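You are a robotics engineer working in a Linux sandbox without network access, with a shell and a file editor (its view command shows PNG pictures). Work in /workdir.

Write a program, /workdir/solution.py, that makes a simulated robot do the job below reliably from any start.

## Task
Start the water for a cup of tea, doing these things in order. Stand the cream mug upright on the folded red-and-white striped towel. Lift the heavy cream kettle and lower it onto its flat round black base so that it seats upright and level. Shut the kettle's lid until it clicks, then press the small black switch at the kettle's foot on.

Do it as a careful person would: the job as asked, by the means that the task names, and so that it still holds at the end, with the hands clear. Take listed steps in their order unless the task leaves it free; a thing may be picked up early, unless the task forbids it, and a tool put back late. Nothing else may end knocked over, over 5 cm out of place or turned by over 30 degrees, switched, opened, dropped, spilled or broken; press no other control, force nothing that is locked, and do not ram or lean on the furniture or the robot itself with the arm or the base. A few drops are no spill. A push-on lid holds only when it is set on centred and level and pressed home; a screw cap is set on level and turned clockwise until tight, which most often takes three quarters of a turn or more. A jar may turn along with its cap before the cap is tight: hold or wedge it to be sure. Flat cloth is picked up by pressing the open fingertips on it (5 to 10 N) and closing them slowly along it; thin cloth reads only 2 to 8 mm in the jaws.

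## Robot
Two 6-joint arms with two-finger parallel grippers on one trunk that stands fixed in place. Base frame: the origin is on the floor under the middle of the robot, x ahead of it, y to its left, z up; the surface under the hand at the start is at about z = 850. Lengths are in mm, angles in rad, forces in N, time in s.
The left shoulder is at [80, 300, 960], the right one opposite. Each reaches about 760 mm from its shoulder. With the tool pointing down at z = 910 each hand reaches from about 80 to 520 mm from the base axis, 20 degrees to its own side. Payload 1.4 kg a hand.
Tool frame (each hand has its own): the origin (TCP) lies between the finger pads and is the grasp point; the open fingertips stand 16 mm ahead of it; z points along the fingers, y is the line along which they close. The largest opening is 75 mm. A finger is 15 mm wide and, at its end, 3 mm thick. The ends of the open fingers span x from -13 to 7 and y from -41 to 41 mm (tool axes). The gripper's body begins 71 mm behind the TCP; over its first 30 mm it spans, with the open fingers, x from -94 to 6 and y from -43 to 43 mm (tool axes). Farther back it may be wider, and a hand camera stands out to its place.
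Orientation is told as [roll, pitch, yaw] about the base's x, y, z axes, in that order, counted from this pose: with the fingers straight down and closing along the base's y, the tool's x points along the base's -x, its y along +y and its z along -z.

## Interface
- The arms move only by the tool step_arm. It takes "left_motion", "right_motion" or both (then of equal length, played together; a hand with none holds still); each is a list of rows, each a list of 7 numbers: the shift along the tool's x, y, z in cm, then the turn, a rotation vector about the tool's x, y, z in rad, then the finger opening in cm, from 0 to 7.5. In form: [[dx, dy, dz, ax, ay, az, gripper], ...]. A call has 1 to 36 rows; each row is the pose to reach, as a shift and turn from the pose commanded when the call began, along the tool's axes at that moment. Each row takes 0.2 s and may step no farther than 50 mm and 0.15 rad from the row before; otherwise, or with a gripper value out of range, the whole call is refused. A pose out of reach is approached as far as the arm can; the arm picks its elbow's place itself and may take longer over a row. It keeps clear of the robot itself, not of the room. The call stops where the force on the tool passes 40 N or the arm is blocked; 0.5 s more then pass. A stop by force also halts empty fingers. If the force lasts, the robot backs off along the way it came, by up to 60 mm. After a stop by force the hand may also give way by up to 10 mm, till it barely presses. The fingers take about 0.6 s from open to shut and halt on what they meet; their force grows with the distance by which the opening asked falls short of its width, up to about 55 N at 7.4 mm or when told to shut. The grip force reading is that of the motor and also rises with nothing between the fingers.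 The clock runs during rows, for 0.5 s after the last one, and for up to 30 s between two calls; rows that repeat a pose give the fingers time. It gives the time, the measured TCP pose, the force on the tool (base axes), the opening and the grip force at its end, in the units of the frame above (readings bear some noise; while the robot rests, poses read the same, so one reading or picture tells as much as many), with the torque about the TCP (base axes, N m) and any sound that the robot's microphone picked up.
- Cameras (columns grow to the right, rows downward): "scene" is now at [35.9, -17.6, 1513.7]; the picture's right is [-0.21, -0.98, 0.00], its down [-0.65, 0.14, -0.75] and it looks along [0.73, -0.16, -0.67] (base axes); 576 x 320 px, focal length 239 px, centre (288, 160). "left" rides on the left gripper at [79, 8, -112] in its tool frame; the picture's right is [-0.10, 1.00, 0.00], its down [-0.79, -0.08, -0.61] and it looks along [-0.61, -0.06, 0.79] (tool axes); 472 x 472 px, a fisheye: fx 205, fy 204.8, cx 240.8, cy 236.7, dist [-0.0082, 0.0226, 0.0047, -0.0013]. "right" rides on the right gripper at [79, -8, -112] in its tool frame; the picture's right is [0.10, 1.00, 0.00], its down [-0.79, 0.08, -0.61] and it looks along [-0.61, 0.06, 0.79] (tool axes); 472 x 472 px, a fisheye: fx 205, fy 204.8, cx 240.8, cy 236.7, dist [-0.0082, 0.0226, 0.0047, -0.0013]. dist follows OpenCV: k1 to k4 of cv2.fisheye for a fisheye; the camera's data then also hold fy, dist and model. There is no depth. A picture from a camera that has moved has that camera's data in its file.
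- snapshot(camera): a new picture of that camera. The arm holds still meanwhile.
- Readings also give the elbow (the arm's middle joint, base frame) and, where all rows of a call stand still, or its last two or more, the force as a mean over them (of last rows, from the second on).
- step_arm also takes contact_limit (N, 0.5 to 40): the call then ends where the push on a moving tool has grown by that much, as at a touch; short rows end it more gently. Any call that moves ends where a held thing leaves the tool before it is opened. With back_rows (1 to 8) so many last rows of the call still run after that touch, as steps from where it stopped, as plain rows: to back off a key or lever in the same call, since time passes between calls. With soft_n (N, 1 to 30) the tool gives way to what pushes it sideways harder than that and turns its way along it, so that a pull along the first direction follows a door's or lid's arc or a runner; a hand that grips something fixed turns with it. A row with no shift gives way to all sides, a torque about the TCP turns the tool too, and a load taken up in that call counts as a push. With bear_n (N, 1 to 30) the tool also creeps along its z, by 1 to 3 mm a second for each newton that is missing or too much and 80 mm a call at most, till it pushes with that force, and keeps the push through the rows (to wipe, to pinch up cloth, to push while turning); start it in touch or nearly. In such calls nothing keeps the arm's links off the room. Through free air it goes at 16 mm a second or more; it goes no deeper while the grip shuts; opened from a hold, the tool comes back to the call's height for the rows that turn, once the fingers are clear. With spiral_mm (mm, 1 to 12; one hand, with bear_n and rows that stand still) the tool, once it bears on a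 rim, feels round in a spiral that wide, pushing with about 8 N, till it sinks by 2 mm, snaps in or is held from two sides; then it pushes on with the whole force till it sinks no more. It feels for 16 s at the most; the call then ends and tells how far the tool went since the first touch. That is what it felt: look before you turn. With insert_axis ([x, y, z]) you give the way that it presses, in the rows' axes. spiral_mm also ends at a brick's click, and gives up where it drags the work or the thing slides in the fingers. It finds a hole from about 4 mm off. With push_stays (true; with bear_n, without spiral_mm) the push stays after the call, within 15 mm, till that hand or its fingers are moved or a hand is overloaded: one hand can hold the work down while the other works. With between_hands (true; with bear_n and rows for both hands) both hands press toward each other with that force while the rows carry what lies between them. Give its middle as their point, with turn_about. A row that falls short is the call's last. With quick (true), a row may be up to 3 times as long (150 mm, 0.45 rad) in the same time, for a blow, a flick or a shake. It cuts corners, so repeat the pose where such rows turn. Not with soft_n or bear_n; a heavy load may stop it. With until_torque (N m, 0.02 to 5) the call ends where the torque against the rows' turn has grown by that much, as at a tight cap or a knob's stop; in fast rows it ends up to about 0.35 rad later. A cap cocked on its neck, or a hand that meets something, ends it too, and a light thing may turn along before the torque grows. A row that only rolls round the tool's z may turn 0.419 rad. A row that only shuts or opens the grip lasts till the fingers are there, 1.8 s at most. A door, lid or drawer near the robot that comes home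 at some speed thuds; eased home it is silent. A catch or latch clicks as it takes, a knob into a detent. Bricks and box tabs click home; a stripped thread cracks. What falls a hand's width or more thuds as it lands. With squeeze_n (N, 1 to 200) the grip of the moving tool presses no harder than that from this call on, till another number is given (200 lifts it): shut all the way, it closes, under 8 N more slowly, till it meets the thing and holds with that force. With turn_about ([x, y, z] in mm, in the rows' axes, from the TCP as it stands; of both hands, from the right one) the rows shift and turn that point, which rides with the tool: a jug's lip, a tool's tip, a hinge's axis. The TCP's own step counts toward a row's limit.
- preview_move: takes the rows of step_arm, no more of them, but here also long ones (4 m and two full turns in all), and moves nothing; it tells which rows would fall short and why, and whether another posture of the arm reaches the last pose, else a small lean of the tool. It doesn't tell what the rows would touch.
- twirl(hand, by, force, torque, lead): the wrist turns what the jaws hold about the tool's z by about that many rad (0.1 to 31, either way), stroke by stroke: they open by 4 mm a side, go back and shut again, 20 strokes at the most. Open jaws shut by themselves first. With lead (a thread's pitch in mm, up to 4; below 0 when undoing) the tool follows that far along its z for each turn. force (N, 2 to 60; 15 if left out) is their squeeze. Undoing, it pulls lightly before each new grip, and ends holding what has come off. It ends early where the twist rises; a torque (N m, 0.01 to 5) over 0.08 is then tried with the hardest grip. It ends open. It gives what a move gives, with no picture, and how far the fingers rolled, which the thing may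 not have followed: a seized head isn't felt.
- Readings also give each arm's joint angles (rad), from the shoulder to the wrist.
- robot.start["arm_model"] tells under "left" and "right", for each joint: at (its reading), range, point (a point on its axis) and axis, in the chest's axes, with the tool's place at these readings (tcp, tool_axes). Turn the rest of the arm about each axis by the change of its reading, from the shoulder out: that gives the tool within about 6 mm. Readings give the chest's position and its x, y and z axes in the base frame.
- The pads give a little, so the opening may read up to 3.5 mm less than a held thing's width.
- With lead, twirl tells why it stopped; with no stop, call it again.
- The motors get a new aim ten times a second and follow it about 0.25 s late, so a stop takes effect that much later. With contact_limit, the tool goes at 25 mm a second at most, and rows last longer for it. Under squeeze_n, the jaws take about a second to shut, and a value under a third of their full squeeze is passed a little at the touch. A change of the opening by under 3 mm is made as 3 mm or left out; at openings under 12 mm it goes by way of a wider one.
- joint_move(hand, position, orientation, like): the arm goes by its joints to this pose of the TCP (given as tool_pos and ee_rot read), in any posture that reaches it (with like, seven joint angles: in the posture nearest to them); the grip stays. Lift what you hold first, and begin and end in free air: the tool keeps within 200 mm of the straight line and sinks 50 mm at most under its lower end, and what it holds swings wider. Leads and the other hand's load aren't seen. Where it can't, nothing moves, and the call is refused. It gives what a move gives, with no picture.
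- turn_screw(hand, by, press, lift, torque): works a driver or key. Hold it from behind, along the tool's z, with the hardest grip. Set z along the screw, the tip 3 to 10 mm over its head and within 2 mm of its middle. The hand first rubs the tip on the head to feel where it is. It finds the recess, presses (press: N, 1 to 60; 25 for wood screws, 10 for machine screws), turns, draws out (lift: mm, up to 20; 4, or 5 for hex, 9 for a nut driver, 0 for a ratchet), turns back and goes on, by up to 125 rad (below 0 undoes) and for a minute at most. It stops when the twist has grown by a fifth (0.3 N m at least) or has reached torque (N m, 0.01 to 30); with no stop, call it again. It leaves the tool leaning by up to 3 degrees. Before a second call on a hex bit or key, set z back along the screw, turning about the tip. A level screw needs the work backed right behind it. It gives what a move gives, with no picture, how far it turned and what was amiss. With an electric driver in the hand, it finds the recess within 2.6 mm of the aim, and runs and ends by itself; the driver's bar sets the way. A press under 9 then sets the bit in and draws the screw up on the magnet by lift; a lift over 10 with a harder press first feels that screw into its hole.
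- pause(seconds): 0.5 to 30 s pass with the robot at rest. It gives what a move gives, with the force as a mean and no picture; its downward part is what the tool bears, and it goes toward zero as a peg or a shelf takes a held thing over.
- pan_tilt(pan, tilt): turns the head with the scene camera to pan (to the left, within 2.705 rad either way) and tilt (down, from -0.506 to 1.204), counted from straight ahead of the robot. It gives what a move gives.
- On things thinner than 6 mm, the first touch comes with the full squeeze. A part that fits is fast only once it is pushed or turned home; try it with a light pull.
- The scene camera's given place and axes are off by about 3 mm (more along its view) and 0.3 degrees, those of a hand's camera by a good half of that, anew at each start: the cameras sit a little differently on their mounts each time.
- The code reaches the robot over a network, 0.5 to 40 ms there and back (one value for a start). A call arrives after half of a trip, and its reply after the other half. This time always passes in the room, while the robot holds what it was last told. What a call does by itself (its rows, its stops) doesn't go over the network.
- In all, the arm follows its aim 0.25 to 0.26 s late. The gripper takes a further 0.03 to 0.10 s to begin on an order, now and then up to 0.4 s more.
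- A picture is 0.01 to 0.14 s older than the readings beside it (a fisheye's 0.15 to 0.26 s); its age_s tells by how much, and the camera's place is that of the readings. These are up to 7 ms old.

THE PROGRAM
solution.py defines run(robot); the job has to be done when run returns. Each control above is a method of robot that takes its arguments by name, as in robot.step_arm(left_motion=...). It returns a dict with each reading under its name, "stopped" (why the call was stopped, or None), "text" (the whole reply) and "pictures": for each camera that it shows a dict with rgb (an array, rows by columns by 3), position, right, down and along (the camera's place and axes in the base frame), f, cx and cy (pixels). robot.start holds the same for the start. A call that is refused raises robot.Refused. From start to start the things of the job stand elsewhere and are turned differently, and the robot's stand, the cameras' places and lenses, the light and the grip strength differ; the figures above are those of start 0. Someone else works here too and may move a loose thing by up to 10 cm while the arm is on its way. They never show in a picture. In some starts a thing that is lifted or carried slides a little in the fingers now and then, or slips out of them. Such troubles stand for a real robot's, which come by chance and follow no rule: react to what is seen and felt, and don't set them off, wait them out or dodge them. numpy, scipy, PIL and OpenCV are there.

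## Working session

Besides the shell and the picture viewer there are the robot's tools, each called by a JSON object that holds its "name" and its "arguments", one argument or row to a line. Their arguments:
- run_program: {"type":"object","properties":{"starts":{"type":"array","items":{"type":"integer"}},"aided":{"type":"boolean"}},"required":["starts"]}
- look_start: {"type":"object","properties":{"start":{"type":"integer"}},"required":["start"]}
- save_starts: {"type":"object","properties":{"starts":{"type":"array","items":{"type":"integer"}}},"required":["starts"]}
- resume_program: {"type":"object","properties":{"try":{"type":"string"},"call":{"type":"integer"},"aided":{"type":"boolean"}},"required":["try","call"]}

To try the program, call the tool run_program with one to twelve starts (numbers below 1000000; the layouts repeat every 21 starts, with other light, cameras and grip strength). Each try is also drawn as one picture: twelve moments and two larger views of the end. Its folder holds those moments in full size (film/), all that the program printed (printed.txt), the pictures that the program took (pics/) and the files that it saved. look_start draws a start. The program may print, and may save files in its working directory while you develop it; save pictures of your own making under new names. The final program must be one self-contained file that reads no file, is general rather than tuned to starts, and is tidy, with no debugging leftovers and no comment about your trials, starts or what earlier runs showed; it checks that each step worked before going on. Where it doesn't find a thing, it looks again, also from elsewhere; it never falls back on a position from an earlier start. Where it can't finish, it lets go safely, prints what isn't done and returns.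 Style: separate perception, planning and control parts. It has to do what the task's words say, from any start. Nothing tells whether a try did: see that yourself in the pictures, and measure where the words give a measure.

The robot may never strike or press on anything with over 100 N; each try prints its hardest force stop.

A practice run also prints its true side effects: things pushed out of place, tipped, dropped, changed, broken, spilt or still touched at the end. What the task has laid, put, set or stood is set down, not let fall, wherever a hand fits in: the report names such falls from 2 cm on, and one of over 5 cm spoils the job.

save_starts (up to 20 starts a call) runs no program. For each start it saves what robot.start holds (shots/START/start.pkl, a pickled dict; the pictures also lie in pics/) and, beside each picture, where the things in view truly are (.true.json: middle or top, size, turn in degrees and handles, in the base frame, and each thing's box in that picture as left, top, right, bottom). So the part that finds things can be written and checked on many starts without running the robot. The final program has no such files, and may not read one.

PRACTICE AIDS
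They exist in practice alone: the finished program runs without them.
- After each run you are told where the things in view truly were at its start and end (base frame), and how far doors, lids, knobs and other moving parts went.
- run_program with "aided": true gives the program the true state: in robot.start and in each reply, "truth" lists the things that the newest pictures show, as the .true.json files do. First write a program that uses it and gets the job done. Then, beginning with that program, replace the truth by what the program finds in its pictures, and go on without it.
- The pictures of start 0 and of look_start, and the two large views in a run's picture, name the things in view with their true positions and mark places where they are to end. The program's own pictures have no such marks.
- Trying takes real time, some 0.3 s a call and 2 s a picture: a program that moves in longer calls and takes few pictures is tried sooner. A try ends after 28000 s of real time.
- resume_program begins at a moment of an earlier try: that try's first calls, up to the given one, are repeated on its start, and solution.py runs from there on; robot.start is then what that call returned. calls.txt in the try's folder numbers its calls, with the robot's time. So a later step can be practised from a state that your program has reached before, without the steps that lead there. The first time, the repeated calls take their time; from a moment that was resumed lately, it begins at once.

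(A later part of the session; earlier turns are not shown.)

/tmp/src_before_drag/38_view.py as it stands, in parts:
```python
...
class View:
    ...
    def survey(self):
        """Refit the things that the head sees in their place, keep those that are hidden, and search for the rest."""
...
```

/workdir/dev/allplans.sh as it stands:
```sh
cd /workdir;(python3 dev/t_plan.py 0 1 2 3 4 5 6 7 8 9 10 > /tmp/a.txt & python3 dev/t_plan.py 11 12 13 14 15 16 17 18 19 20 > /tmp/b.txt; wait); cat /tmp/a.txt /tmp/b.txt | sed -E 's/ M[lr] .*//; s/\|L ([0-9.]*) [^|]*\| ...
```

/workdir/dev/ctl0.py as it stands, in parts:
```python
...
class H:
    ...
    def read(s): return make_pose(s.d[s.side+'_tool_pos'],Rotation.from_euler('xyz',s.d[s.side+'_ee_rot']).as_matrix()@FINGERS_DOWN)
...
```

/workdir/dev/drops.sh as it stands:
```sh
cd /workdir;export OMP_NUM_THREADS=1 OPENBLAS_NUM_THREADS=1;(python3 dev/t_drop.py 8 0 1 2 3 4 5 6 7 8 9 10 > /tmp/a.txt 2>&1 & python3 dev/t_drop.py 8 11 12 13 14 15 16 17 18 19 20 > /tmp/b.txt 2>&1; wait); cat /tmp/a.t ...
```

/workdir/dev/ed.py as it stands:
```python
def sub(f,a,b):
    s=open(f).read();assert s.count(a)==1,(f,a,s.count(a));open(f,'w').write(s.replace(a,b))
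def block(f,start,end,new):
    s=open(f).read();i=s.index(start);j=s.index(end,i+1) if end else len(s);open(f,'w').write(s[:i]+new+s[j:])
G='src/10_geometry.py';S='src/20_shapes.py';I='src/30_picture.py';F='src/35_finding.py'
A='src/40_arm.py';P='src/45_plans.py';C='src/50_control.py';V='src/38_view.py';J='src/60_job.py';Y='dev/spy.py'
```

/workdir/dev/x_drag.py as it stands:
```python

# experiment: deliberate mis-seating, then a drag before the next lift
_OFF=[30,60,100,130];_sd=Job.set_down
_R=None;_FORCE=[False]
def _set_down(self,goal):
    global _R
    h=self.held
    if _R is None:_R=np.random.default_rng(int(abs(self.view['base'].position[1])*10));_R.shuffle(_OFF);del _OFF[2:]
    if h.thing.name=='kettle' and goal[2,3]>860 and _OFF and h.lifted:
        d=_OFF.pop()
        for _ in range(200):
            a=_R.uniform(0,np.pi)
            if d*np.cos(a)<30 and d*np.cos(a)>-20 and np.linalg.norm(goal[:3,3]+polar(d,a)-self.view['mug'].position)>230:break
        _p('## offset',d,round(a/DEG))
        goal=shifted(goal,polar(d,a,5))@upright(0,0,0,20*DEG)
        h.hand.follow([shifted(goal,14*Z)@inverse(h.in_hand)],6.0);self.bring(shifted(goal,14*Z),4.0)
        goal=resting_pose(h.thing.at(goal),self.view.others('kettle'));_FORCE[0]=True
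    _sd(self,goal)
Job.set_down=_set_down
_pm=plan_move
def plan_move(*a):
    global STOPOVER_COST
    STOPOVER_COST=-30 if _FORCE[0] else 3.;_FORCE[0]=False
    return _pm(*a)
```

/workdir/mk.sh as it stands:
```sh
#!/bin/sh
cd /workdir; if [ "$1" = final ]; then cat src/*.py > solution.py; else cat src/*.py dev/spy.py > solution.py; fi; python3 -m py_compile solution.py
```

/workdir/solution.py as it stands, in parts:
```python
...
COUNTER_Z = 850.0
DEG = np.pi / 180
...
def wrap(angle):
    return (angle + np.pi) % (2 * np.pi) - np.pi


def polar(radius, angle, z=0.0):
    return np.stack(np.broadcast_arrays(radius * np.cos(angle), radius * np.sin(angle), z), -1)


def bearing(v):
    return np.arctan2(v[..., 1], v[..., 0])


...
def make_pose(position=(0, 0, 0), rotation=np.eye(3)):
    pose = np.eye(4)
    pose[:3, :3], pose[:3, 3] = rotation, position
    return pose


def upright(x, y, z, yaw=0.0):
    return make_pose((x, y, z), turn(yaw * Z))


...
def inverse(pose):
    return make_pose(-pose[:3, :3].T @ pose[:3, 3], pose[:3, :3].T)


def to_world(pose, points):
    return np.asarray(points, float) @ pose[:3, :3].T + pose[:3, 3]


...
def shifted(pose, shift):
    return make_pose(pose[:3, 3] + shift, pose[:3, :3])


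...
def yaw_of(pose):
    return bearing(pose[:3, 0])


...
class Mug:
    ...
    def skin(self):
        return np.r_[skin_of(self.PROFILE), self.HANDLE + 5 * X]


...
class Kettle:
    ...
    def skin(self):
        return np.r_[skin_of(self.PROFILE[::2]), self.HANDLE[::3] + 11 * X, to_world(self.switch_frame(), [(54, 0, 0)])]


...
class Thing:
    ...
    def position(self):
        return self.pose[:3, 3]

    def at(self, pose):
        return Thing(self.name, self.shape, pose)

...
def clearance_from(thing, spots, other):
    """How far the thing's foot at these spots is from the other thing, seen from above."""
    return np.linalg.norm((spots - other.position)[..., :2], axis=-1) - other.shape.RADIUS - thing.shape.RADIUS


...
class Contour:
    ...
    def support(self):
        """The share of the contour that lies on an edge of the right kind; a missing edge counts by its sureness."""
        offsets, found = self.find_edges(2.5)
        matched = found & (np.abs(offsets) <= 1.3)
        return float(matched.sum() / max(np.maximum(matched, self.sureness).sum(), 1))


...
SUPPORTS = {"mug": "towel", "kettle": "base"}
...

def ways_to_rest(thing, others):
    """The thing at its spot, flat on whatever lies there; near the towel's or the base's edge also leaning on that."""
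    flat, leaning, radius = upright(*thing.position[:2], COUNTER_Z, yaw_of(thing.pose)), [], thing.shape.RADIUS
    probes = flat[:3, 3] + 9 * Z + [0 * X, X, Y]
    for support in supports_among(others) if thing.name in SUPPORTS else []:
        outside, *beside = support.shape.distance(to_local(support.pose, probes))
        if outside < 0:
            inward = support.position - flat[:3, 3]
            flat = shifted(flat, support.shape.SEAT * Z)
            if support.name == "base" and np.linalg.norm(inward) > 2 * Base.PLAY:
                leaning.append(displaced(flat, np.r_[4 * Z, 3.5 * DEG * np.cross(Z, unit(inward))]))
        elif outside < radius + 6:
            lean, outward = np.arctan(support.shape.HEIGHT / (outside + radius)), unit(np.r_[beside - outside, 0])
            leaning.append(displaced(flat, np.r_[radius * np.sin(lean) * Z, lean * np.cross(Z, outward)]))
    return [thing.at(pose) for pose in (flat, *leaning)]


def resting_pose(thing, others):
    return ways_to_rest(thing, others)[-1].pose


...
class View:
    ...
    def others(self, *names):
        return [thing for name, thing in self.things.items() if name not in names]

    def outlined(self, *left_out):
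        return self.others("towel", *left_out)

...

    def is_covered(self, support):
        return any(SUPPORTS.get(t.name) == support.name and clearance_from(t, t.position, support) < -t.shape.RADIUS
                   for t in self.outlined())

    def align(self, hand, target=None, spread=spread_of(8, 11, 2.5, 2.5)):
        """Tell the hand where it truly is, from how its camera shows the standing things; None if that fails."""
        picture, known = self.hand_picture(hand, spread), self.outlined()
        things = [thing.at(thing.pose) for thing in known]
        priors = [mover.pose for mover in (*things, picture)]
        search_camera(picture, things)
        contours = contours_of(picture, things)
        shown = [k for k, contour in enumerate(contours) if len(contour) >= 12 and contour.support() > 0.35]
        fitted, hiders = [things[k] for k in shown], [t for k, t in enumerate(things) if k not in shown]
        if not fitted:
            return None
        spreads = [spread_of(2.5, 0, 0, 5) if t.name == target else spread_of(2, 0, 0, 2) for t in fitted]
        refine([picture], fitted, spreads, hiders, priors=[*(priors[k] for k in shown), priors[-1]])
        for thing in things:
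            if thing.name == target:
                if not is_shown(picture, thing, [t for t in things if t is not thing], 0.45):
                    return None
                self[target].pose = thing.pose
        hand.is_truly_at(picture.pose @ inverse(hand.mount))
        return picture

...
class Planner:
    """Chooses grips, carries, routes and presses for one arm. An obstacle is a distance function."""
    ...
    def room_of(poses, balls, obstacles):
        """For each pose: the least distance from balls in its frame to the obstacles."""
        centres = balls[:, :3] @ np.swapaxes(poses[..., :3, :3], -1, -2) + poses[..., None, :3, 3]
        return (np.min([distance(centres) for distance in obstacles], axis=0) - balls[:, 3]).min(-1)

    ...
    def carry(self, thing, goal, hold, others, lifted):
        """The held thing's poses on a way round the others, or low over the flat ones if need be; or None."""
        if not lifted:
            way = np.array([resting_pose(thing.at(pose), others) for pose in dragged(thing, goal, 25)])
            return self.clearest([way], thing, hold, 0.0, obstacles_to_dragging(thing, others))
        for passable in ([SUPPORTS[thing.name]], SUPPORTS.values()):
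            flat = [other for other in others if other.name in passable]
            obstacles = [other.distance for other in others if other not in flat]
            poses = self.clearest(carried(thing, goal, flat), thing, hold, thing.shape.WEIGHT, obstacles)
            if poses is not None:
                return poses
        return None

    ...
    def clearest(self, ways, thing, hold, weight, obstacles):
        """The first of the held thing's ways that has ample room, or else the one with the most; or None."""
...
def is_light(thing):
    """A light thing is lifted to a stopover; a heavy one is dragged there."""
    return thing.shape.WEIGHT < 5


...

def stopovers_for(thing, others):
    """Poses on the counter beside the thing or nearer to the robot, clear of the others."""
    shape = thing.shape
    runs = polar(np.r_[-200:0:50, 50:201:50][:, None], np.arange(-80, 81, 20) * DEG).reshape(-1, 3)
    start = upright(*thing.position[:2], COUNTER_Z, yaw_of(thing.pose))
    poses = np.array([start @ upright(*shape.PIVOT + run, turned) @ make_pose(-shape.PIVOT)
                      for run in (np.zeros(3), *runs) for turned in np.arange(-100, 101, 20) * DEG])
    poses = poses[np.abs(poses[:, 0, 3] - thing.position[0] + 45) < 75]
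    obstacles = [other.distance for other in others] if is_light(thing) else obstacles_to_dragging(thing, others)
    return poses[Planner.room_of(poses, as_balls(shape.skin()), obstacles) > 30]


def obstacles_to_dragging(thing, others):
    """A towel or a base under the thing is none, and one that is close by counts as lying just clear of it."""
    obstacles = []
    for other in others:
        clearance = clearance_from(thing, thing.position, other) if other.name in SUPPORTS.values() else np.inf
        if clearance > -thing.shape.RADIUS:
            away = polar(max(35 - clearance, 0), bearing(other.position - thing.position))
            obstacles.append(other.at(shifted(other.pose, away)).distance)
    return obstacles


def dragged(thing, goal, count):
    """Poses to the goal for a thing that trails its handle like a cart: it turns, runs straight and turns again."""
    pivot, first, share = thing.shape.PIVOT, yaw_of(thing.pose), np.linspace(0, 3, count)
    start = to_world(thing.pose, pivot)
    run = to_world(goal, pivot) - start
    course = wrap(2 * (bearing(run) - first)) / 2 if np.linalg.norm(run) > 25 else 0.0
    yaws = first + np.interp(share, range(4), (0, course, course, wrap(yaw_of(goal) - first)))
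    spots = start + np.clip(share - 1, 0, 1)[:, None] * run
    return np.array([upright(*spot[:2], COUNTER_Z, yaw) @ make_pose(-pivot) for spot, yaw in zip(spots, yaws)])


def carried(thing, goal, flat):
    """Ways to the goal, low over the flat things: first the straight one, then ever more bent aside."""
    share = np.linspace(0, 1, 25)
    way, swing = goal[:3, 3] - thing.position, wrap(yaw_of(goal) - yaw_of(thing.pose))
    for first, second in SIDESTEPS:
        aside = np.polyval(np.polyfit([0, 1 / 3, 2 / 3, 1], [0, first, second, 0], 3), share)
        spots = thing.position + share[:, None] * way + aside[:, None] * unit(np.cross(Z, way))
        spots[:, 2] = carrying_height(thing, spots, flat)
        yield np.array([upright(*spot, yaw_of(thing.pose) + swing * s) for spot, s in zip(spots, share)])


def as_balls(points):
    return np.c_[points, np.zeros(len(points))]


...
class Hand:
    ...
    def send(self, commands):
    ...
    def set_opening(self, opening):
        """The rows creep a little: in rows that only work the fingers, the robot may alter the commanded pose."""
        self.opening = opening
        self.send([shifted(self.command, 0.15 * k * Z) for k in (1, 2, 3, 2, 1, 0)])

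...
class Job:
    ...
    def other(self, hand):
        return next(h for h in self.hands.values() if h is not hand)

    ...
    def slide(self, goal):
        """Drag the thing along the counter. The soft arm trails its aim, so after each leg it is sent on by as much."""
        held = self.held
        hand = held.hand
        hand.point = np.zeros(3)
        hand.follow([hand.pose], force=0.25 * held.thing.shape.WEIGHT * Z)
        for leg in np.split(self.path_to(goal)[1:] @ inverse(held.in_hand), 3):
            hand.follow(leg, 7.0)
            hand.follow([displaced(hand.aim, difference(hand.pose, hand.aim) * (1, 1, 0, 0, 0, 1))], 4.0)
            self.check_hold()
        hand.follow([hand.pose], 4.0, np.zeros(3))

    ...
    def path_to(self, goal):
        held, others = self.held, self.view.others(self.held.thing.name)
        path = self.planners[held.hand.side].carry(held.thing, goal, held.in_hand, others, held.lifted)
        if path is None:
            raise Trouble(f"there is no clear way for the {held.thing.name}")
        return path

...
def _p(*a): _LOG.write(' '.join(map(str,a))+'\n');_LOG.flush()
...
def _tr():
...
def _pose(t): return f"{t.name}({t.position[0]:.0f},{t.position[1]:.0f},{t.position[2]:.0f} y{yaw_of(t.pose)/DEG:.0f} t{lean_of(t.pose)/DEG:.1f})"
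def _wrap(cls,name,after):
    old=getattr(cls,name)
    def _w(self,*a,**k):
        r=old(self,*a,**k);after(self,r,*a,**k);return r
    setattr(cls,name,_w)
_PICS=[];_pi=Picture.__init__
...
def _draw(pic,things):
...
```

```bash
cd /workdir && cat > /tmp/e.py <<'E'
exec(open('dev/ed.py').read())
block(P,'def stopovers_for','def carried','''def stopovers_for(thing, others):
    """Poses beside the thing or nearer to the robot, clear of the others. What it stands on is not to be dragged far."""
    shape = thing.shape
    runs = polar(np.r_[-200:0:50, 50:201:50][:, None], np.arange(-80, 81, 20) * DEG).reshape(-1, 3)
    start = upright(*thing.position[:2], COUNTER_Z, yaw_of(thing.pose))
    poses = np.array([start @ upright(*shape.PIVOT + run, turned) @ make_pose(-shape.PIVOT)
                      for run in (np.zeros(3), *runs) for turned in np.arange(-100, 101, 20) * DEG])
    poses = poses[np.abs(poses[:, 0, 3] - thing.position[0] + 45) < 75]
    if not is_light(thing) and any(stands_on(thing, other) for other in others):
        poses = poses[np.linalg.norm(poses[:, :3, 3] - start[:3, 3], axis=1) < 32]
    obstacles = [other.distance for other in others] if is_light(thing) else obstacles_to_dragging(thing, others)
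    return poses[Planner.room_of(poses, as_balls(shape.skin()), obstacles) > 30]


def obstacles_to_dragging(thing, others):
    """A towel or a base under the thing is none, and one that is close by counts as lying just clear of it."""
    def set_aside(other):
        overlap = max(35 - clearance_from(thing, thing.position, other), 0) * (other.name in SUPPORTS.values())
        return other.at(shifted(other.pose, polar(overlap, bearing(other.position - thing.position))))

    return [set_aside(other).distance for other in others if not stands_on(thing, other)]


def dragged(thing, goal, count, others=()):
    """Poses to the goal for a thing that trails its handle like a cart: it turns, runs straight and turns again."""
    pivot, first, share = thing.shape.PIVOT, yaw_of(thing.pose), np.linspace(0, 3, count)
    start = to_world(thing.pose, pivot)
    run = (to_world(goal, pivot) - start)[:2]
    course = wrap(2 * (bearing(run) - first)) / 2 if np.linalg.norm(run) > 25 else 0.0
    yaws = first + np.interp(share, range(4), (0, course, course, wrap(yaw_of(goal) - first)))
    spots = start[:2] + np.clip(share - 1, 0, 1)[:, None] * run
    poses = [upright(*spot, COUNTER_Z, yaw) @ make_pose(-pivot) for spot, yaw in zip(spots, yaws)]
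    return np.array([resting_pose(thing.at(pose), others) for pose in poses] if others else poses)


''')
sub(P,'''            way = np.array([resting_pose(thing.at(pose), others) for pose in dragged(thing, goal, 25)])
            return self.clearest([way], thing, hold, 0.0, obstacles_to_dragging(thing, others))
''','''            way = dragged(thing, goal, 25, others)
            return self.clearest([way], thing, hold, 0.0, obstacles_to_dragging(thing, others))
''')
sub(F,'def ways_to_rest','''def stands_on(thing, other):
    return other.name in SUPPORTS.values() and clearance_from(thing, thing.position, other) < -thing.shape.RADIUS


def ways_to_rest''')
block(V,'    def is_covered','    def align','''    def is_covered(self, support):
        return any(SUPPORTS.get(thing.name) == support.name and stands_on(thing, support) for thing in self.outlined())

''')
sub(J,'''        for leg in np.split(self.path_to(goal)[1:] @ inverse(held.in_hand), 3):
''','''        path = dragged(held.thing, goal, 25, self.view.others(held.thing.name))
        for leg in np.split(path[1:] @ inverse(held.in_hand), 3):
''')
sub(J,'held.in_hand, others, held.lifted)','held.in_hand, others, lifted=True)')
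E
python3 /tmp/e.py; sh dev/drops.sh | cut -c1-150; sh dev/allplans.sh > /tmp/plans_after.txt; diff /tmp/plans_before.txt /tmp/plans_after.txt;./mk.sh && cat dev/x_drag.py >> solution.py
```

```text
#0 R: rR rR rR rR X(717,-291 y-55 t14 d98) X(727,-263 y-47 t11 d127) X(689,-97 y-28 t0 d292) X(697,-108 y-20 t0 d281)
#1 lR: lR lR lR rrR rR rR X(623,147 y-26 t0 d219) X(602,120 y-19 t0 d205)
#2 rR: R rR R rR rR rR X(676,-191 y-41 t9 d158) X(683,-154 y-33 t0 d196)
#3 rR: R R R R rR rR rR X(707,-316 y-39 t4 d44)
#4 lR: rR rR rR rR X(699,-67 y-32 t4 d39) X(673,-57 y-24 t4 d28) X(600,82 y-9 t0 d177) X(653,-39 y-8 t4 d45)
#5 rR: R rR R R R X(688,-101 y-37 t4 d24) X(694,-102 y-29 t4 d22) X(591,-23 y-8 t10 d146)
#6 R: R R R rR rR rR rR rR
#7 rR: R R rR rR rR rR X(670,-335 y-41 t4 d82) X(679,-157 y-16 t0 d260)
#8 rR: R rR rR rR rR rR rR X(643,-52 y-10 t0 d243)
#9 lR: R rR rR rR rR rR X(618,52 y-22 t0 d192) X(666,-45 y-20 t4 d87)
#10 rrR: rR rR rR X(757,-128 y-64 t4 d39) X(768,-130 y-59 t4 d30) X(763,-120 y-49 t4 d41) X(692,-76 y-32 t12 d122) X(753,-133 y-34 t4 d39)
#11 lR: rR R rR rR rR rR X(581,88 y-11 t0 d248) X(569,90 y-3 t0 d255)
#12 rR: R rR R rR rR rR X(671,-315 y-39 t12 d121) X(672,-397 y-37 t4 d43)
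#13 rrR: R rR rR R rR X(690,-132 y-35 t4 d53) rR X(629,-78 y-13 t11 d126)
#14 rR: R rR R rR rR rR rR X(730,-215 y-38 t4 d45)
#15 R: R R R rR rR rR rR X(707,-363 y-49 t4 d75)
#16 R: R rR rR rR rR rR rR X(669,-42 y-30 t0 d196)
#17 rR: rR rR rR rR rR X(627,43 y-24 t0 d254) X(642,-24 y-20 t0 d187) X(670,-80 y-15 t11 d124)
#18 lR: R rR R R R R rR rR
#19 rR: R R rR rR rR X(701,-227 y-45 t4 d86) X(703,-247 y-38 t4 d65) X(642,-120 y-14 t0 d202)
#20 rR: R rR R rR rR X(692,-243 y-38 t0 d265) X(680,-263 y-33 t0 d243) X(649,-379 y-37 t12 d122)
X 44 heavy 0
```

{"name": "run_program", "arguments": {
  "starts": [6,0],
  "aided": true
}}

```text
start 6: the program ran to its end; ended at 463 s after 283 calls; force stops 0; side effects: none; picture: runs/046_start6/film.png
truly, at the start (base frame, mm): mug middle [449.0, -142.0, 897.0], turned -80.0 degrees; folded tea towel middle [486.0, 157.0, 858.0], turned -166.0 degrees; kettle middle [631.0, -100.0, 948.0], turned -89.0 degrees; kettle base top [634.0, -412.0, 867.0], turned 174.0 degrees; kettle lid middle [632.0, -121.0, 1106.0], turned to 81.9 degrees (shut 0.0, open 82.0); kettle switch middle [535.0, -125.0, 872.0], turned to -0.0 degrees (shut 0.0, open 14.0); tasting bowl middle [465.0, 430.0, 878.0], turned 1.0 degrees; tasting counter fifth bay top drawer middle [534.0, 201.0, 706.0], slid to -0.0 (shut 0.0, open 336.0); wooden spoon middle [476.0, -529.0, 858.0], turned -89.0 degrees; kettle base middle [634.0, -412.0, 861.0], turned 84.0 degrees; tasting bowl middle [463.0, 570.0, 878.0], turned 1.0 degrees; rice cooker heat dial middle [749.0, 294.0, 902.0], turned to 210.0 degrees (shut 210.0, open 0.0); tasting counter fifth bay middle drawer middle [527.0, 201.0, 501.0], slid to 0.0 (shut 0.0, open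 336.0); tasting counter sixth door middle [405.0, -394.0, 461.0], turned to 0.0 degrees (shut 0.0, open 92.0)
truly, at the end (base frame, mm): mug middle [490.0, 133.0, 914.0], turned -47.0 degrees; folded tea towel middle [486.0, 157.0, 858.0], turned -166.0 degrees; kettle middle [626.0, -441.0, 964.0], turned -104.0 degrees; kettle lid middle [633.0, -414.0, 1065.0], turned to -0.0 degrees (shut 0.0, open 82.0); kettle switch middle [527.0, -440.0, 879.0], turned to 14.0 degrees (shut 0.0, open 14.0); tasting bowl middle [463.0, 570.0, 878.0], turned 1.0 degrees; tasting bowl middle [465.0, 430.0, 878.0], turned 1.0 degrees; wooden spoon middle [476.0, -529.0, 858.0], turned -89.0 degrees; tasting bowl middle [462.0, 710.0, 878.0], turned 1.0 degrees; kettle base middle [634.0, -412.0, 861.0], turned 84.0 degrees
truly, parts that move: kettle lid turns from 0 (shut) to 82 (open) degrees: 81.9 at the start, -0 to 82 on the way, -0 at the end; kettle switch turns from 0 (shut) to 14 (open) degrees: -0 at the start, -0 to 14 on the way, 14 at the end; tasting counter fifth bay top drawer slides from 0 (shut) to 336 (open) mm: -0 at the start, -0 to -0 on the way, -0 at the end; rice cooker heat dial turns from 210 (shut) to 0 (open) degrees: 210 at the start, 210 to 210 on the way, 210 at the end; tasting counter fifth bay middle drawer slides from 0 (shut) to 336 (open) mm: 0 at the start, 0 to 0 on the way, 0 at the end; tasting counter sixth door turns from 0 (shut) to 92 (open) degrees: 0 at the start, 0 to 0 on the way, 0 at the end; blender speed dial turns from 0 (shut) to 120 (open) degrees: 0 at the start, 0 to 0 on the way, 0 at the end
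Trouble before the kettle sits on its base: the pictures show the kettle on the base's rim.
Trouble before the kettle sits on its base: the pictures show the kettle on the base's rim.
Done: the mug stands on the towel; the kettle sits on its base; the lid is shut; the switch is on.
cpu 44s

start 0: the program ran to its end; ended at 448 s after 271 calls; force stops 0; side effects: none; picture: runs/046_start0/film.png
truly, at the start (base frame, mm): mug middle [463.0, -151.0, 897.0], turned 106.0 degrees; folded tea towel middle [487.0, 132.0, 858.0], turned -137.0 degrees; kettle middle [669.0, -136.0, 948.0], turned -85.0 degrees; kettle base top [712.0, -389.0, 867.0], turned -175.0 degrees; kettle lid middle [672.0, -157.0, 1106.0], turned to 81.9 degrees (shut 0.0, open 82.0); kettle switch middle [575.0, -167.0, 872.0], turned to -0.0 degrees (shut 0.0, open 14.0); tasting bowl middle [467.0, 381.0, 878.0], turned 5.0 degrees; tasting bowl middle [456.0, 521.0, 878.0], turned 5.0 degrees; wooden spoon middle [540.0, -518.0, 858.0], turned -85.0 degrees; tasting counter fifth bay top drawer middle [547.0, 214.0, 706.0], slid to -0.0 (shut 0.0, open 336.0); kettle base middle [712.0, -389.0, 861.0], turned 95.0 degrees; tasting bowl middle [444.0, 660.0, 878.0], turned 5.0 degrees; tasting counter sixth door middle [460.0, -388.0, 461.0], turned to 0.0 degrees (shut 0.0, open 92.0); rice cooker heat dial middle [755.0, 322.0, 902.0], turned to 210.0 degrees (shut 210.0, open 0.0)
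truly, at the end (base frame, mm): mug middle [466.0, 131.0, 914.0], turned 114.0 degrees; folded tea towel middle [487.0, 132.0, 858.0], turned -137.0 degrees; kettle middle [702.0, -422.0, 964.0], turned -105.0 degrees; kettle lid middle [710.0, -395.0, 1065.0], turned to -0.0 degrees (shut 0.0, open 82.0); kettle switch middle [604.0, -420.0, 879.0], turned to 14.0 degrees (shut 0.0, open 14.0); tasting bowl middle [456.0, 521.0, 878.0], turned 5.0 degrees; tasting bowl middle [467.0, 381.0, 878.0], turned 5.0 degrees; tasting bowl middle [444.0, 660.0, 878.0], turned 5.0 degrees; wooden spoon middle [540.0, -518.0, 858.0], turned -85.0 degrees; tasting bowl middle [433.0, 800.0, 878.0], turned 5.0 degrees
truly, parts that move: kettle lid turns from 0 (shut) to 82 (open) degrees: 81.9 at the start, -0 to 82 on the way, -0 at the end; kettle switch turns from 0 (shut) to 14 (open) degrees: -0 at the start, -0 to 14 on the way, 14 at the end; tasting counter fifth bay top drawer slides from 0 (shut) to 336 (open) mm: -0 at the start, -0 to -0 on the way, -0 at the end; tasting counter sixth door turns from 0 (shut) to 92 (open) degrees: 0 at the start, 0 to 0 on the way, 0 at the end; rice cooker heat dial turns from 210 (shut) to 0 (open) degrees: 210 at the start, 210 to 210 on the way, 210 at the end; blender speed dial turns from 0 (shut) to 120 (open) degrees: 0 at the start, 0 to 0 on the way, 0 at the end
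Trouble before the kettle sits on its base: the pictures show the kettle on the base's rim.
Trouble before the kettle sits on its base: the pictures show the kettle on the base's rim.
Done: the mug stands on the towel; the kettle sits on its base; the lid is shut; the switch is on.
cpu 45s
```

```bash
cd /workdir && cat > dev/ks.sh <<'E'
# ks.sh RUN starts...: kettle's plans and true places
r=$1;shift;for s in "$@"; do echo == $s; grep -E '^  plan kettle|survey|^##' runs/${r}_start$s/trace.txt | sed -E 's/^([0-9]+) .*survey.*\| m\([^)]*\) (k\([^)]*\) b\([^)]*\)).*/\1 \2/; s/Trouble before the kettle sits on its base//' | tail -n +2 | cut -c1-110; done
E
sh dev/ks.sh 046 6 0; ./mk.sh
```

```text
== 6
47 k(630,-69,850 y-89 t0) b(634,-412)
  plan kettle right lift tilt 70 phi -78 goal [ 636. -415.  867.] -120 burden [0.84, 0.79]
## offset 30 1
## : the pictures show the kettle on the base's rim.
104 k(660,-412,865 y-99 t4) b(634,-412)
  plan kettle right slide tilt 76 phi -100 goal [ 669. -416.  871.] -99 burden [0.85, 0.86]
130 k(660,-413,865 y-97 t4) b(634,-412)
  plan kettle right lift tilt 76 phi -88 goal [ 636. -415.  867.] -105 burden [0.87, 0.81]
## offset 130 92
## : the pictures show the kettle on the base's rim.
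174 k(633,-258,846 y-84 t11) b(634,-412)
  plan kettle right slide tilt 70 phi -100 goal [ 621. -180.  850.] -84 burden [0.8, 0.78]
200 k(615,-183,850 y-82 t0) b(634,-412)
  plan kettle right lift tilt 70 phi -88 goal [ 635. -416.  867.] -105 burden [0.78, 0.82]
248 k(634,-410,866 y-104 t0) b(634,-412)
262 k(634,-410,866 y-104 t0) b(634,-412)
283 k(634,-410,866 y-104 t0) b(634,-412)
## Done: the mug stands on the towel; the kettle sits on its base; the lid is shut; the switch is on.
== 0
44 k(666,-105,850 y-85 t0) b(712,-389)
  plan kettle right lift tilt 70 phi -88 goal [ 723. -385.  867.] -105 burden [0.91, 0.96]
## offset 100 82
## : the pictures show the kettle on the base's rim.
97 k(728,-261,844 y-84 t15) b(712,-389)
  plan kettle right slide tilt 76 phi -88 goal [ 713. -231.  862.] -105 burden [1.01, 0.9]
123 k(701,-223,846 y-104 t10) b(712,-390)
  plan kettle right lift tilt 76 phi -78 goal [ 722. -385.  867.] -105 burden [0.9, 0.96]
## offset 60 94
## : the pictures show the kettle on the base's rim.
170 k(710,-343,859 y-86 t6) b(712,-390)
  plan kettle right slide tilt 76 phi -100 goal [ 705. -327.  871.] -106 burden [0.98, 0.9]
196 k(701,-355,859 y-111 t5) b(710,-390)
  plan kettle right lift tilt 76 phi -88 goal [ 720. -386.  867.] -105 burden [0.91, 0.95]
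236 k(710,-392,866 y-105 t0) b(710,-390)
250 k(710,-392,866 y-105 t0) b(710,-390)
271 k(710,-392,866 y-105 t0) b(710,-390)
## Done: the mug stands on the towel; the kettle sits on its base; the lid is shut; the switch is on.
```

{"name": "run_program", "arguments": {
  "starts": [71,47,12,13,4],
  "aided": true
}}

```text
start 71: the program ran to its end; ended at 273 s after 162 calls; force stops 0; side effects: none; picture: runs/047_start71/film.png
truly, at the start (base frame, mm): mug middle [445.0, -119.0, 897.0], turned 88.0 degrees; folded tea towel middle [496.0, 279.0, 858.0], turned 155.0 degrees; kettle middle [696.0, -19.0, 948.0], turned -75.0 degrees; kettle base top [621.0, -294.0, 867.0], turned -93.0 degrees; kettle lid middle [702.0, -39.0, 1106.0], turned to 81.9 degrees (shut 0.0, open 82.0); kettle switch middle [609.0, -67.0, 872.0], turned to -0.0 degrees (shut 0.0, open 14.0); wooden spoon middle [487.0, -390.0, 858.0], turned -89.0 degrees; kettle base middle [621.0, -294.0, 861.0], turned 177.0 degrees; tasting counter fifth bay top drawer middle [534.0, 341.0, 706.0], slid to -0.0 (shut 0.0, open 336.0); tasting bowl middle [463.0, 529.0, 878.0], turned 1.0 degrees; tasting bowl middle [459.0, 669.0, 878.0], turned 1.0 degrees; rice cooker heat dial middle [748.0, 437.0, 902.0], turned to 210.0 degrees (shut 210.0, open 0.0); tasting counter fifth bay middle drawer middle [527.0, 341.0, 501.0], slid to 0.0 (shut 0.0, open 336.0); tasting counter sixth door middle [414.0, -256.0, 461.0], turned to 0.0 degrees (shut 0.0, open 92.0)
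truly, at the end (base frame, mm): mug middle [478.0, 293.0, 914.0], turned 115.0 degrees; folded tea towel middle [496.0, 279.0, 858.0], turned 155.0 degrees; kettle middle [612.0, -325.0, 964.0], turned -105.0 degrees; kettle lid middle [620.0, -298.0, 1065.0], turned to -0.0 degrees (shut 0.0, open 82.0); kettle switch middle [514.0, -322.0, 879.0], turned to 14.0 degrees (shut 0.0, open 14.0); tasting bowl middle [463.0, 529.0, 878.0], turned 1.0 degrees; tasting bowl middle [459.0, 669.0, 878.0], turned 1.0 degrees; wooden spoon middle [487.0, -390.0, 858.0], turned -89.0 degrees; tasting bowl middle [456.0, 809.0, 878.0], turned 1.0 degrees
truly, parts that move: kettle lid turns from 0 (shut) to 82 (open) degrees: 81.9 at the start, -0 to 81.9 on the way, -0 at the end; kettle switch turns from 0 (shut) to 14 (open) degrees: -0 at the start, -0 to 14 on the way, 14 at the end; tasting counter fifth bay top drawer slides from 0 (shut) to 336 (open) mm: -0 at the start, -0 to -0 on the way, -0 at the end; rice cooker heat dial turns from 210 (shut) to 0 (open) degrees: 210 at the start, 210 to 210 on the way, 210 at the end; tasting counter fifth bay middle drawer slides from 0 (shut) to 336 (open) mm: 0 at the start, 0 to 0 on the way, 0 at the end; tasting counter sixth door turns from 0 (shut) to 92 (open) degrees: 0 at the start, 0 to 0 on the way, 0 at the end; blender speed dial turns from 0 (shut) to 120 (open) degrees: 0 at the start, 0 to 0 on the way, 0 at the end
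Done: the mug stands on the towel; the kettle sits on its base; the lid is shut; the switch is on.
cpu 29s

start 47: the program ran to its end; ended at 406 s after 235 calls; force stops 0; side effects: none; picture: runs/047_start47/film.png
truly, at the start (base frame, mm): mug middle [496.0, -100.0, 897.0], turned 78.0 degrees; folded tea towel middle [571.0, 411.0, 858.0], turned -84.0 degrees; kettle middle [626.0, 149.0, 948.0], turned -72.0 degrees; kettle base top [697.0, -123.0, 867.0], turned 0.0 degrees; kettle lid middle [633.0, 129.0, 1106.0], turned to 81.9 degrees (shut 0.0, open 82.0); kettle switch middle [542.0, 96.0, 872.0], turned to -0.0 degrees (shut 0.0, open 14.0); tasting counter fifth bay top drawer middle [562.0, 180.0, 706.0], slid to -0.0 (shut 0.0, open 336.0); wooden spoon middle [498.0, -549.0, 858.0], turned -90.0 degrees; tasting bowl middle [494.0, 606.0, 878.0], turned 0.0 degrees; kettle base middle [697.0, -123.0, 861.0], turned -90.0 degrees; rice cooker heat dial middle [778.0, 272.0, 902.0], turned to 210.0 degrees (shut 210.0, open 0.0); tasting counter fifth bay middle drawer middle [555.0, 180.0, 501.0], slid to 0.0 (shut 0.0, open 336.0); tasting counter sixth door middle [429.0, -414.0, 461.0], turned to 0.0 degrees (shut 0.0, open 92.0)
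truly, at the end (base frame, mm): mug middle [563.0, 407.0, 914.0], turned 131.0 degrees; folded tea towel middle [571.0, 411.0, 858.0], turned -84.0 degrees; kettle middle [711.0, -164.0, 964.0], turned -89.0 degrees; kettle base top [708.0, -134.0, 867.0], turned -4.0 degrees; kettle lid middle [711.0, -136.0, 1065.0], turned to -0.0 degrees (shut 0.0, open 82.0); kettle switch middle [616.0, -189.0, 879.0], turned to 14.0 degrees (shut 0.0, open 14.0); tasting bowl middle [494.0, 606.0, 878.0], turned 0.0 degrees; wooden spoon middle [498.0, -549.0, 858.0], turned -90.0 degrees; tasting bowl middle [494.0, 746.0, 878.0], turned 0.0 degrees
truly, parts that move: kettle lid turns from 0 (shut) to 82 (open) degrees: 81.9 at the start, -0 to 82 on the way, -0 at the end; kettle switch turns from 0 (shut) to 14 (open) degrees: -0 at the start, -0 to 14 on the way, 14 at the end; tasting counter fifth bay top drawer slides from 0 (shut) to 336 (open) mm: -0 at the start, -0 to -0 on the way, -0 at the end; rice cooker heat dial turns from 210 (shut) to 0 (open) degrees: 210 at the start, 210 to 210 on the way, 210 at the end; tasting counter fifth bay middle drawer slides from 0 (shut) to 336 (open) mm: 0 at the start, 0 to 0 on the way, 0 at the end; tasting counter sixth door turns from 0 (shut) to 92 (open) degrees: 0 at the start, 0 to 0 on the way, 0 at the end; food steamer heat dial turns from 210 (shut) to 0 (open) degrees: 210 at the start, 210 to 210 on the way, 210 at the end; blender speed dial turns from 0 (shut) to 120 (open) degrees: 0 at the start, 0 to 0 on the way, 0 at the end
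Trouble before the kettle sits on its base: the right arm was stopped: stopped in row 8 (right hand): the held thing left the tool; the commanded pose is now the measured one.
Done: the mug stands on the towel; the kettle sits on its base; the lid is shut; the switch is on.
cpu 41s

start 12: the program ran to its end; ended at 329 s after 201 calls; force stops 0; side effects: none; picture: runs/047_start12/film.png
truly, at the start (base frame, mm): mug middle [496.0, -180.0, 897.0], turned 108.0 degrees; folded tea towel middle [601.0, 135.0, 858.0], turned -125.0 degrees; kettle middle [678.0, -114.0, 948.0], turned -106.0 degrees; kettle lid middle [673.0, -135.0, 1106.0], turned to 81.9 degrees (shut 0.0, open 82.0); kettle switch middle [579.0, -111.0, 872.0], turned to -0.0 degrees (shut 0.0, open 14.0); tasting bowl middle [469.0, 410.0, 878.0], turned 0.0 degrees; tasting counter fifth bay top drawer middle [535.0, 209.0, 706.0], slid to -0.0 (shut 0.0, open 336.0); wooden spoon middle [469.0, -520.0, 858.0], turned -90.0 degrees; tasting bowl middle [469.0, 550.0, 878.0], turned 0.0 degrees; kettle base middle [649.0, -434.0, 861.0], turned -76.0 degrees; rice cooker heat dial middle [752.0, 300.0, 902.0], turned to 210.0 degrees (shut 210.0, open 0.0); tasting bowl middle [469.0, 690.0, 878.0], turned 0.0 degrees; tasting counter fifth bay middle drawer middle [528.0, 209.0, 501.0], slid to 0.0 (shut 0.0, open 336.0); tasting counter sixth door middle [400.0, -384.0, 461.0], turned to 0.0 degrees (shut 0.0, open 92.0)
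truly, at the end (base frame, mm): mug middle [586.0, 146.0, 914.0], turned 122.0 degrees; folded tea towel middle [601.0, 135.0, 858.0], turned -125.0 degrees; kettle middle [642.0, -462.0, 964.0], turned -104.0 degrees; kettle lid middle [649.0, -435.0, 1065.0], turned to -0.0 degrees (shut 0.0, open 82.0); kettle switch middle [544.0, -462.0, 879.0], turned to 14.0 degrees (shut 0.0, open 14.0); tasting bowl middle [469.0, 550.0, 878.0], turned 0.0 degrees; wooden spoon middle [469.0, -520.0, 858.0], turned -90.0 degrees; tasting bowl middle [469.0, 410.0, 878.0], turned 0.0 degrees; tasting bowl middle [469.0, 690.0, 878.0], turned 0.0 degrees; tasting bowl middle [469.0, 830.0, 878.0], turned 0.0 degrees; kettle base middle [649.0, -434.0, 861.0], turned -76.0 degrees
truly, parts that move: kettle lid turns from 0 (shut) to 82 (open) degrees: 81.9 at the start, -0 to 82 on the way, -0 at the end; kettle switch turns from 0 (shut) to 14 (open) degrees: -0 at the start, -0 to 14 on the way, 14 at the end; tasting counter fifth bay top drawer slides from 0 (shut) to 336 (open) mm: -0 at the start, -0 to -0 on the way, -0 at the end; rice cooker heat dial turns from 210 (shut) to 0 (open) degrees: 210 at the start, 210 to 210 on the way, 210 at the end; tasting counter fifth bay middle drawer slides from 0 (shut) to 336 (open) mm: 0 at the start, 0 to 0 on the way, 0 at the end; tasting counter sixth door turns from 0 (shut) to 92 (open) degrees: 0 at the start, 0 to 0 on the way, 0 at the end; blender speed dial turns from 0 (shut) to 120 (open) degrees: 0 at the start, 0 to 0 on the way, 0 at the end
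Trouble before the mug stands on the towel: the right hand's camera doesn't show the mug where it was.
Done: the mug stands on the towel; the kettle sits on its base; the lid is shut; the switch is on.
cpu 34s

start 13: the program ran to its end; ended at 387 s after 229 calls; force stops 1, the hardest at 40 N; side effects: none; picture: runs/047_start13/film.png
truly, at the start (base frame, mm): mug middle [465.0, -225.0, 897.0], turned -46.0 degrees; folded tea towel middle [585.0, 334.0, 858.0], turned -133.0 degrees; kettle middle [578.0, 72.0, 948.0], turned 168.0 degrees; kettle base top [695.0, -185.0, 867.0], turned -4.0 degrees; kettle lid middle [556.0, 76.0, 1106.0], turned to 81.9 degrees (shut 0.0, open 82.0); kettle switch middle [574.0, 171.0, 872.0], turned to -0.0 degrees (shut 0.0, open 14.0); tasting bowl middle [543.0, 557.0, 878.0], turned -4.0 degrees; tasting counter fifth bay top drawer middle [583.0, 153.0, 706.0], slid to -0.0 (shut 0.0, open 336.0); wooden spoon middle [470.0, -570.0, 858.0], turned -94.0 degrees; kettle base middle [695.0, -185.0, 861.0], turned -94.0 degrees; rice cooker heat dial middle [805.0, 230.0, 902.0], turned to 210.0 degrees (shut 210.0, open 0.0); tasting bowl middle [552.0, 696.0, 878.0], turned -4.0 degrees
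truly, at the end (base frame, mm): mug middle [594.0, 327.0, 914.0], turned -8.0 degrees; folded tea towel middle [585.0, 334.0, 858.0], turned -133.0 degrees; kettle middle [696.0, -219.0, 964.0], turned -90.0 degrees; kettle base top [695.0, -185.0, 867.0], turned -4.0 degrees; kettle lid middle [697.0, -191.0, 1065.0], turned to -0.0 degrees (shut 0.0, open 82.0); kettle switch middle [601.0, -241.0, 879.0], turned to 14.0 degrees (shut 0.0, open 14.0); wooden spoon middle [470.0, -570.0, 858.0], turned -94.0 degrees; tasting bowl middle [543.0, 557.0, 878.0], turned -4.0 degrees; tasting bowl middle [552.0, 696.0, 878.0], turned -4.0 degrees
truly, parts that move: kettle lid turns from 0 (shut) to 82 (open) degrees: 81.9 at the start, -0 to 81.9 on the way, -0 at the end; kettle switch turns from 0 (shut) to 14 (open) degrees: -0 at the start, -0 to 14 on the way, 14 at the end; tasting counter fifth bay top drawer slides from 0 (shut) to 336 (open) mm: -0 at the start, -0 to -0 on the way, -0 at the end; rice cooker heat dial turns from 210 (shut) to 0 (open) degrees: 210 at the start, 210 to 210 on the way, 210 at the end; blender speed dial turns from 0 (shut) to 120 (open) degrees: 0 at the start, 0 to 0 on the way, 0 at the end; tasting counter fifth bay middle drawer slides from 0 (shut) to 336 (open) mm: 0 at the start, 0 to 0 on the way, 0 at the end
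Done: the mug stands on the towel; the kettle sits on its base; the lid is shut; the switch is on.
cpu 37s

start 4: the program ran to its end; ended at 341 s after 198 calls; force stops 0; side effects: none; picture: runs/047_start4/film.png
truly, at the start (base frame, mm): mug middle [453.0, 159.0, 897.0], turned 81.0 degrees; folded tea towel middle [518.0, 453.0, 858.0], turned -75.0 degrees; kettle middle [647.0, 175.0, 948.0], turned -83.0 degrees; kettle base top [664.0, -83.0, 867.0], turned 104.0 degrees; kettle lid middle [650.0, 153.0, 1106.0], turned to 81.9 degrees (shut 0.0, open 82.0); kettle switch middle [554.0, 139.0, 872.0], turned to -0.0 degrees (shut 0.0, open 14.0); tasting counter fifth bay top drawer middle [538.0, 294.0, 706.0], slid to -0.0 (shut 0.0, open 336.0); wooden spoon middle [560.0, -438.0, 858.0], turned -83.0 degrees; kettle base middle [664.0, -83.0, 861.0], turned 14.0 degrees; tasting bowl middle [424.0, 683.0, 878.0], turned 7.0 degrees; tasting counter fifth bay middle drawer middle [531.0, 293.0, 501.0], slid to 0.0 (shut 0.0, open 336.0); tasting counter sixth door middle [475.0, -311.0, 461.0], turned to 0.0 degrees (shut 0.0, open 92.0)
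truly, at the end (base frame, mm): mug middle [514.0, 450.0, 914.0], turned 118.0 degrees; folded tea towel middle [518.0, 453.0, 858.0], turned -75.0 degrees; kettle middle [674.0, -116.0, 964.0], turned -75.0 degrees; kettle lid middle [667.0, -88.0, 1065.0], turned to -0.0 degrees (shut 0.0, open 82.0); kettle switch middle [588.0, -163.0, 879.0], turned to 14.0 degrees (shut 0.0, open 14.0); tasting bowl middle [424.0, 683.0, 878.0], turned 7.0 degrees; wooden spoon middle [560.0, -438.0, 858.0], turned -83.0 degrees; tasting bowl middle [407.0, 822.0, 878.0], turned 7.0 degrees
truly, parts that move: kettle lid turns from 0 (shut) to 82 (open) degrees: 81.9 at the start, -0 to 82 on the way, -0 at the end; kettle switch turns from 0 (shut) to 14 (open) degrees: -0 at the start, -0 to 14 on the way, 14 at the end; tasting counter fifth bay top drawer slides from 0 (shut) to 336 (open) mm: -0 at the start, -0 to -0 on the way, -0 at the end; tasting counter fifth bay middle drawer slides from 0 (shut) to 336 (open) mm: 0 at the start, 0 to 0 on the way, 0 at the end; tasting counter sixth door turns from 0 (shut) to 92 (open) degrees: 0 at the start, 0 to 0 on the way, 0 at the end; rice cooker heat dial turns from 210 (shut) to 0 (open) degrees: 210 at the start, 210 to 210 on the way, 210 at the end; blender speed dial turns from 0 (shut) to 120 (open) degrees: 0 at the start, 0 to 0 on the way, 0 at the end
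Trouble before the mug stands on the towel: the mug has slid in the fingers.
Trouble before the mug stands on the towel: the left hand's camera doesn't show the mug where it was.
Done: the mug stands on the towel; the kettle sits on its base; the lid is shut; the switch is on.
cpu 32s
```

```bash
cd /workdir && cat dev/x_slip.py; cat dev/mkresume.py | head -30; sh dev/ks.sh 047 47; grep -n 'slid\|##' runs/043_start71/trace.txt | grep -v 'mug(' | cut -c1-200 | tail -22
```

```text
import numpy as np,time
from scipy.spatial.transform import Rotation
def run(robot):
    r=robot.start;R=Rotation.from_euler('xyz',r['left_ee_rot']).as_matrix()@np.diag([-1.,1,-1]);last=[None]
    def show(tag,r):
        m=[t for t in r.get('truth',[]) if t['name']=='mug']
        s=f"{m[0]['centre']} y{m[0]['yaw']} t{m[0]['tilt']}" if m else str(list(r))[:200]
        s+=f" w{r.get('left_width')} g{r.get('left_gripper_force')} {r.get('left_tool_pos')} {r.get('stopped') or ''} {r.get('heard','')}"
        print(tag,r.get('time_s'),s)
    show('s',r)
    for k in range(16):
        d=R.T@np.array([-.15,1.,0])
        r=robot.step_arm(left_motion=[[*d,0,0,0,0]]);show('m',r)
        if r['left_width']<2: break
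    for k in range(2): show('p',robot.pause(seconds=0.5))
from lib import *
st=pickle.load(open('shots/0/start.pkl','rb'))
log=pickle.load(open('runs/010_start0/log.pkl','rb'))
print('ARM=',{k:st[k] for k in('arm_model','chest position')})
print('CMD=np.array(',log[-1]['cmd'].tolist(),')')
print('MOUNT=np.array(',mount_of(st,'right').tolist(),')')
== 47
57 k(616,179,850 y-72 t0) b(697,-123)
  plan kettle right slide tilt 70 phi -70 goal [556.  43. 850.] -71 burden [1.06, 0.83]
85 k(563,32,850 y-65 t0) b(697,-123)
  plan kettle right lift tilt 70 phi -88 goal [ 690. -119.  867.] -90 burden [0.83, 0.92]
## : the right arm was stopped: stopped in row 8 (right hand): the held thing left the tool; the commanded pos
112 k(606,0,850 y-40 t0) b(708,-133)
114 k(606,0,850 y-40 t0) b(708,-133)
  plan kettle right slide tilt 70 phi -100 goal [550.  26. 850.] -60 burden [0.94, 0.81]
143 k(557,22,850 y-58 t0) b(708,-134)
  plan kettle right lift tilt 70 phi -88 goal [ 702. -129.  867.] -90 burden [0.83, 0.94]
196 k(710,-133,866 y-89 t0) b(708,-134)
212 k(710,-133,866 y-89 t0) b(708,-134)
235 k(710,-133,866 y-89 t0) b(708,-134)
## Done: the mug stands on the towel; the kettle sits on its base; the lid is shut; the switch is on.
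62:63 101s r5 seat_kettle>slide>follow p=[ 749. -102.  936.] off=[ 0.9 -0.9  2.7][-0.5 -0.6  0.2] F=3.5 w=22.0 m(486,276,867 y113 t0) k(692,12,850 y-68 t0) b(621,-294) t(496,279) 82 0
63:64 109s r36 seat_kettle>slide>follow p=[573. -85. 931.] off=[  9.6 -16.9  -1.3][-1.2  0.7  3.8] F=3.5 w=21.7 m(486,276,867 y113 t0) k(642,16,850 y-128 t0) b(621,-294) t(496,279) 82 0
64:65 111s r7 seat_kettle>slide>follow p=[563. -75. 931.] off=[ 0.1 -7.8 -1.8][-1.3  0.9 -0.4] F=3.5 w=21.7 m(486,276,867 y113 t0) k(639,20,850 y-132 t0) b(621,-294) t(496,279) 82 0
65:66 112s r3 seat_kettle>slide>follow p=[562. -71. 931.] off=[ -0.7 -11.4  -1.3][-1.3  1.  -1.3] F=3.5 w=21.7 m(486,276,867 y113 t0) k(639,23,850 y-133 t0) b(621,-294) t(496,279) 82 0
66:67   inhand kettle(645,22,847 y-135 t2.1) slid [0.1 2.1 0.3][ 2.2 -1.1 -1. ] k45/58 | m(486,276,867 y113 t0) k(639,23,850 y-133 t0) b(621,-294) t(496,279) 82 0
67:68 116s r16 seat_kettle>slide>follow p=[ 494. -131.  931.] off=[-0.6  5.7 -1.9][-0.4  1.2  1.4] F=3.5 w=21.7 m(486,276,867 y113 t0) k(564,-29,850 y-129 t0) b(621,-294) t(496,279) 82 0
68:69 117s r3 seat_kettle>slide>follow p=[ 492. -133.  930.] off=[-2.7  9.3 -2.8][-0.4  1.5  2.3] F=3.5 w=21.7 m(486,276,867 y113 t0) k(563,-31,850 y-129 t0) b(621,-294) t(496,279) 82 0
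69:70   inhand kettle(571,-36,846 y-132 t2.0) slid [-0.1  1.6  0.5][ 1.1 -1.  -1.9] k45/58 | m(486,276,867 y113 t0) k(563,-31,850 y-129 t0) b(621,-294) t(496,279) 82 0
70:71 123s r27 seat_kettle>slide>follow p=[ 601. -187.  933.] off=[-0.2 -2.5  0.2][-1.2 -0.2 -0.1] F=3.5 w=21.7 m(486,276,867 y113 t0) k(588,-60,850 y-90 t0) b(621,-294) t(496,279) 82 0
71:72 124s r2 seat_kettle>slide>follow p=[ 601. -184.  933.] off=[-0.4 -2.3  0.4][-1.2 -0.2 -0.1] F=3.5 w=21.7 m(486,276,867 y113 t0) k(589,-60,850 y-90 t0) b(621,-294) t(496,279) 82 0
72:73   inhand kettle(600,-59,850 y-91 t0.3) slid [0.4 0.2 0.4][ 0.5 -1.1 -3.9] k42/56 | m(486,276,867 y113 t0) k(589,-60,850 y-90 t0) b(621,-294) t(496,279) 82 0
73:74 126s r5 seat_kettle>slide>follow p=[ 600. -185.  932.] off=[-0.7 -0.4 -0.7][-0.  -0.1  0.1] F=0.0 w=21.7 m(486,276,867 y113 t0) k(588,-60,850 y-90 t0) b(621,-294) t(496,279) 82 0
93:93   inhand kettle(600,-57,850 y-83 t0.3) slid [  1.8 -13.   -0.5][ 0.3  0.1 -4.1] k48/62 | m(486,276,867 y113 t0) k(595,-60,849 y-83 t1) b(621,-294) t(496,279) 82 -0
100:100   inhand kettle(614,-46,914 y-82 t5.9) slid [0. 0. 0.][-0. -0.  0.] k3/62 | m(486,276,867 y113 t0) k(615,-53,847 y-91 t15) b(621,-294) t(496,279) 3 -0
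101:## Trouble before the kettle sits on its base: the kettle is not held safely: the load on the hand has dropped.
109:## Trouble before the kettle sits on its base: no hand can take the kettle to the base.
111:## Trouble before the kettle sits on its base: no hand can take the kettle to the base.
113:## Trouble before the kettle sits on its base: no hand can take the kettle to the base.
115:## Trouble before the kettle sits on its base: no hand can take the kettle to the base.
117:## Trouble before the kettle sits on its base: no hand can take the kettle to the base.
119:## Trouble before the kettle sits on its base: no hand can take the kettle to the base.
121:## Not done: the kettle sits on its base; the lid is shut; the switch is on.
```

```bash
cd /workdir && cat > dev/x_loose.py <<'E'

# experiment: loosen the grip for a moment, so that the thing slides far
_ch=Job.check_hold;_CNT={'kettle':0,'mug':0};_AT={}
def _check(self):
    h=self.held;n=h.thing.name
    if not _AT:
        r=np.random.default_rng(int(abs(self.view['base'].position[1])*10));_AT.update(kettle=r.integers(1,9),mug=-1)
    if h.lifted:
        _CNT[n]+=1
        if _CNT[n]==_AT[n]:
            _p('## loosen',n,_CNT[n])
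            h.hand.opening=25.;h.hand.send([shifted(h.hand.command,.15*k*Z) for k in(1,2,1,0)])
            h.hand.set_opening(0.)
    _ch(self)
Job.check_hold=_check
_wrap(View,'find_aslant',lambda v,r,h,t:_p(_N[0],'  aslant',r,_pose(t),_draw(_PICS[-1],[t]),'|',_tr()))
E
./mk.sh && cat dev/x_loose.py >> solution.py
```

```text
(no output)
```

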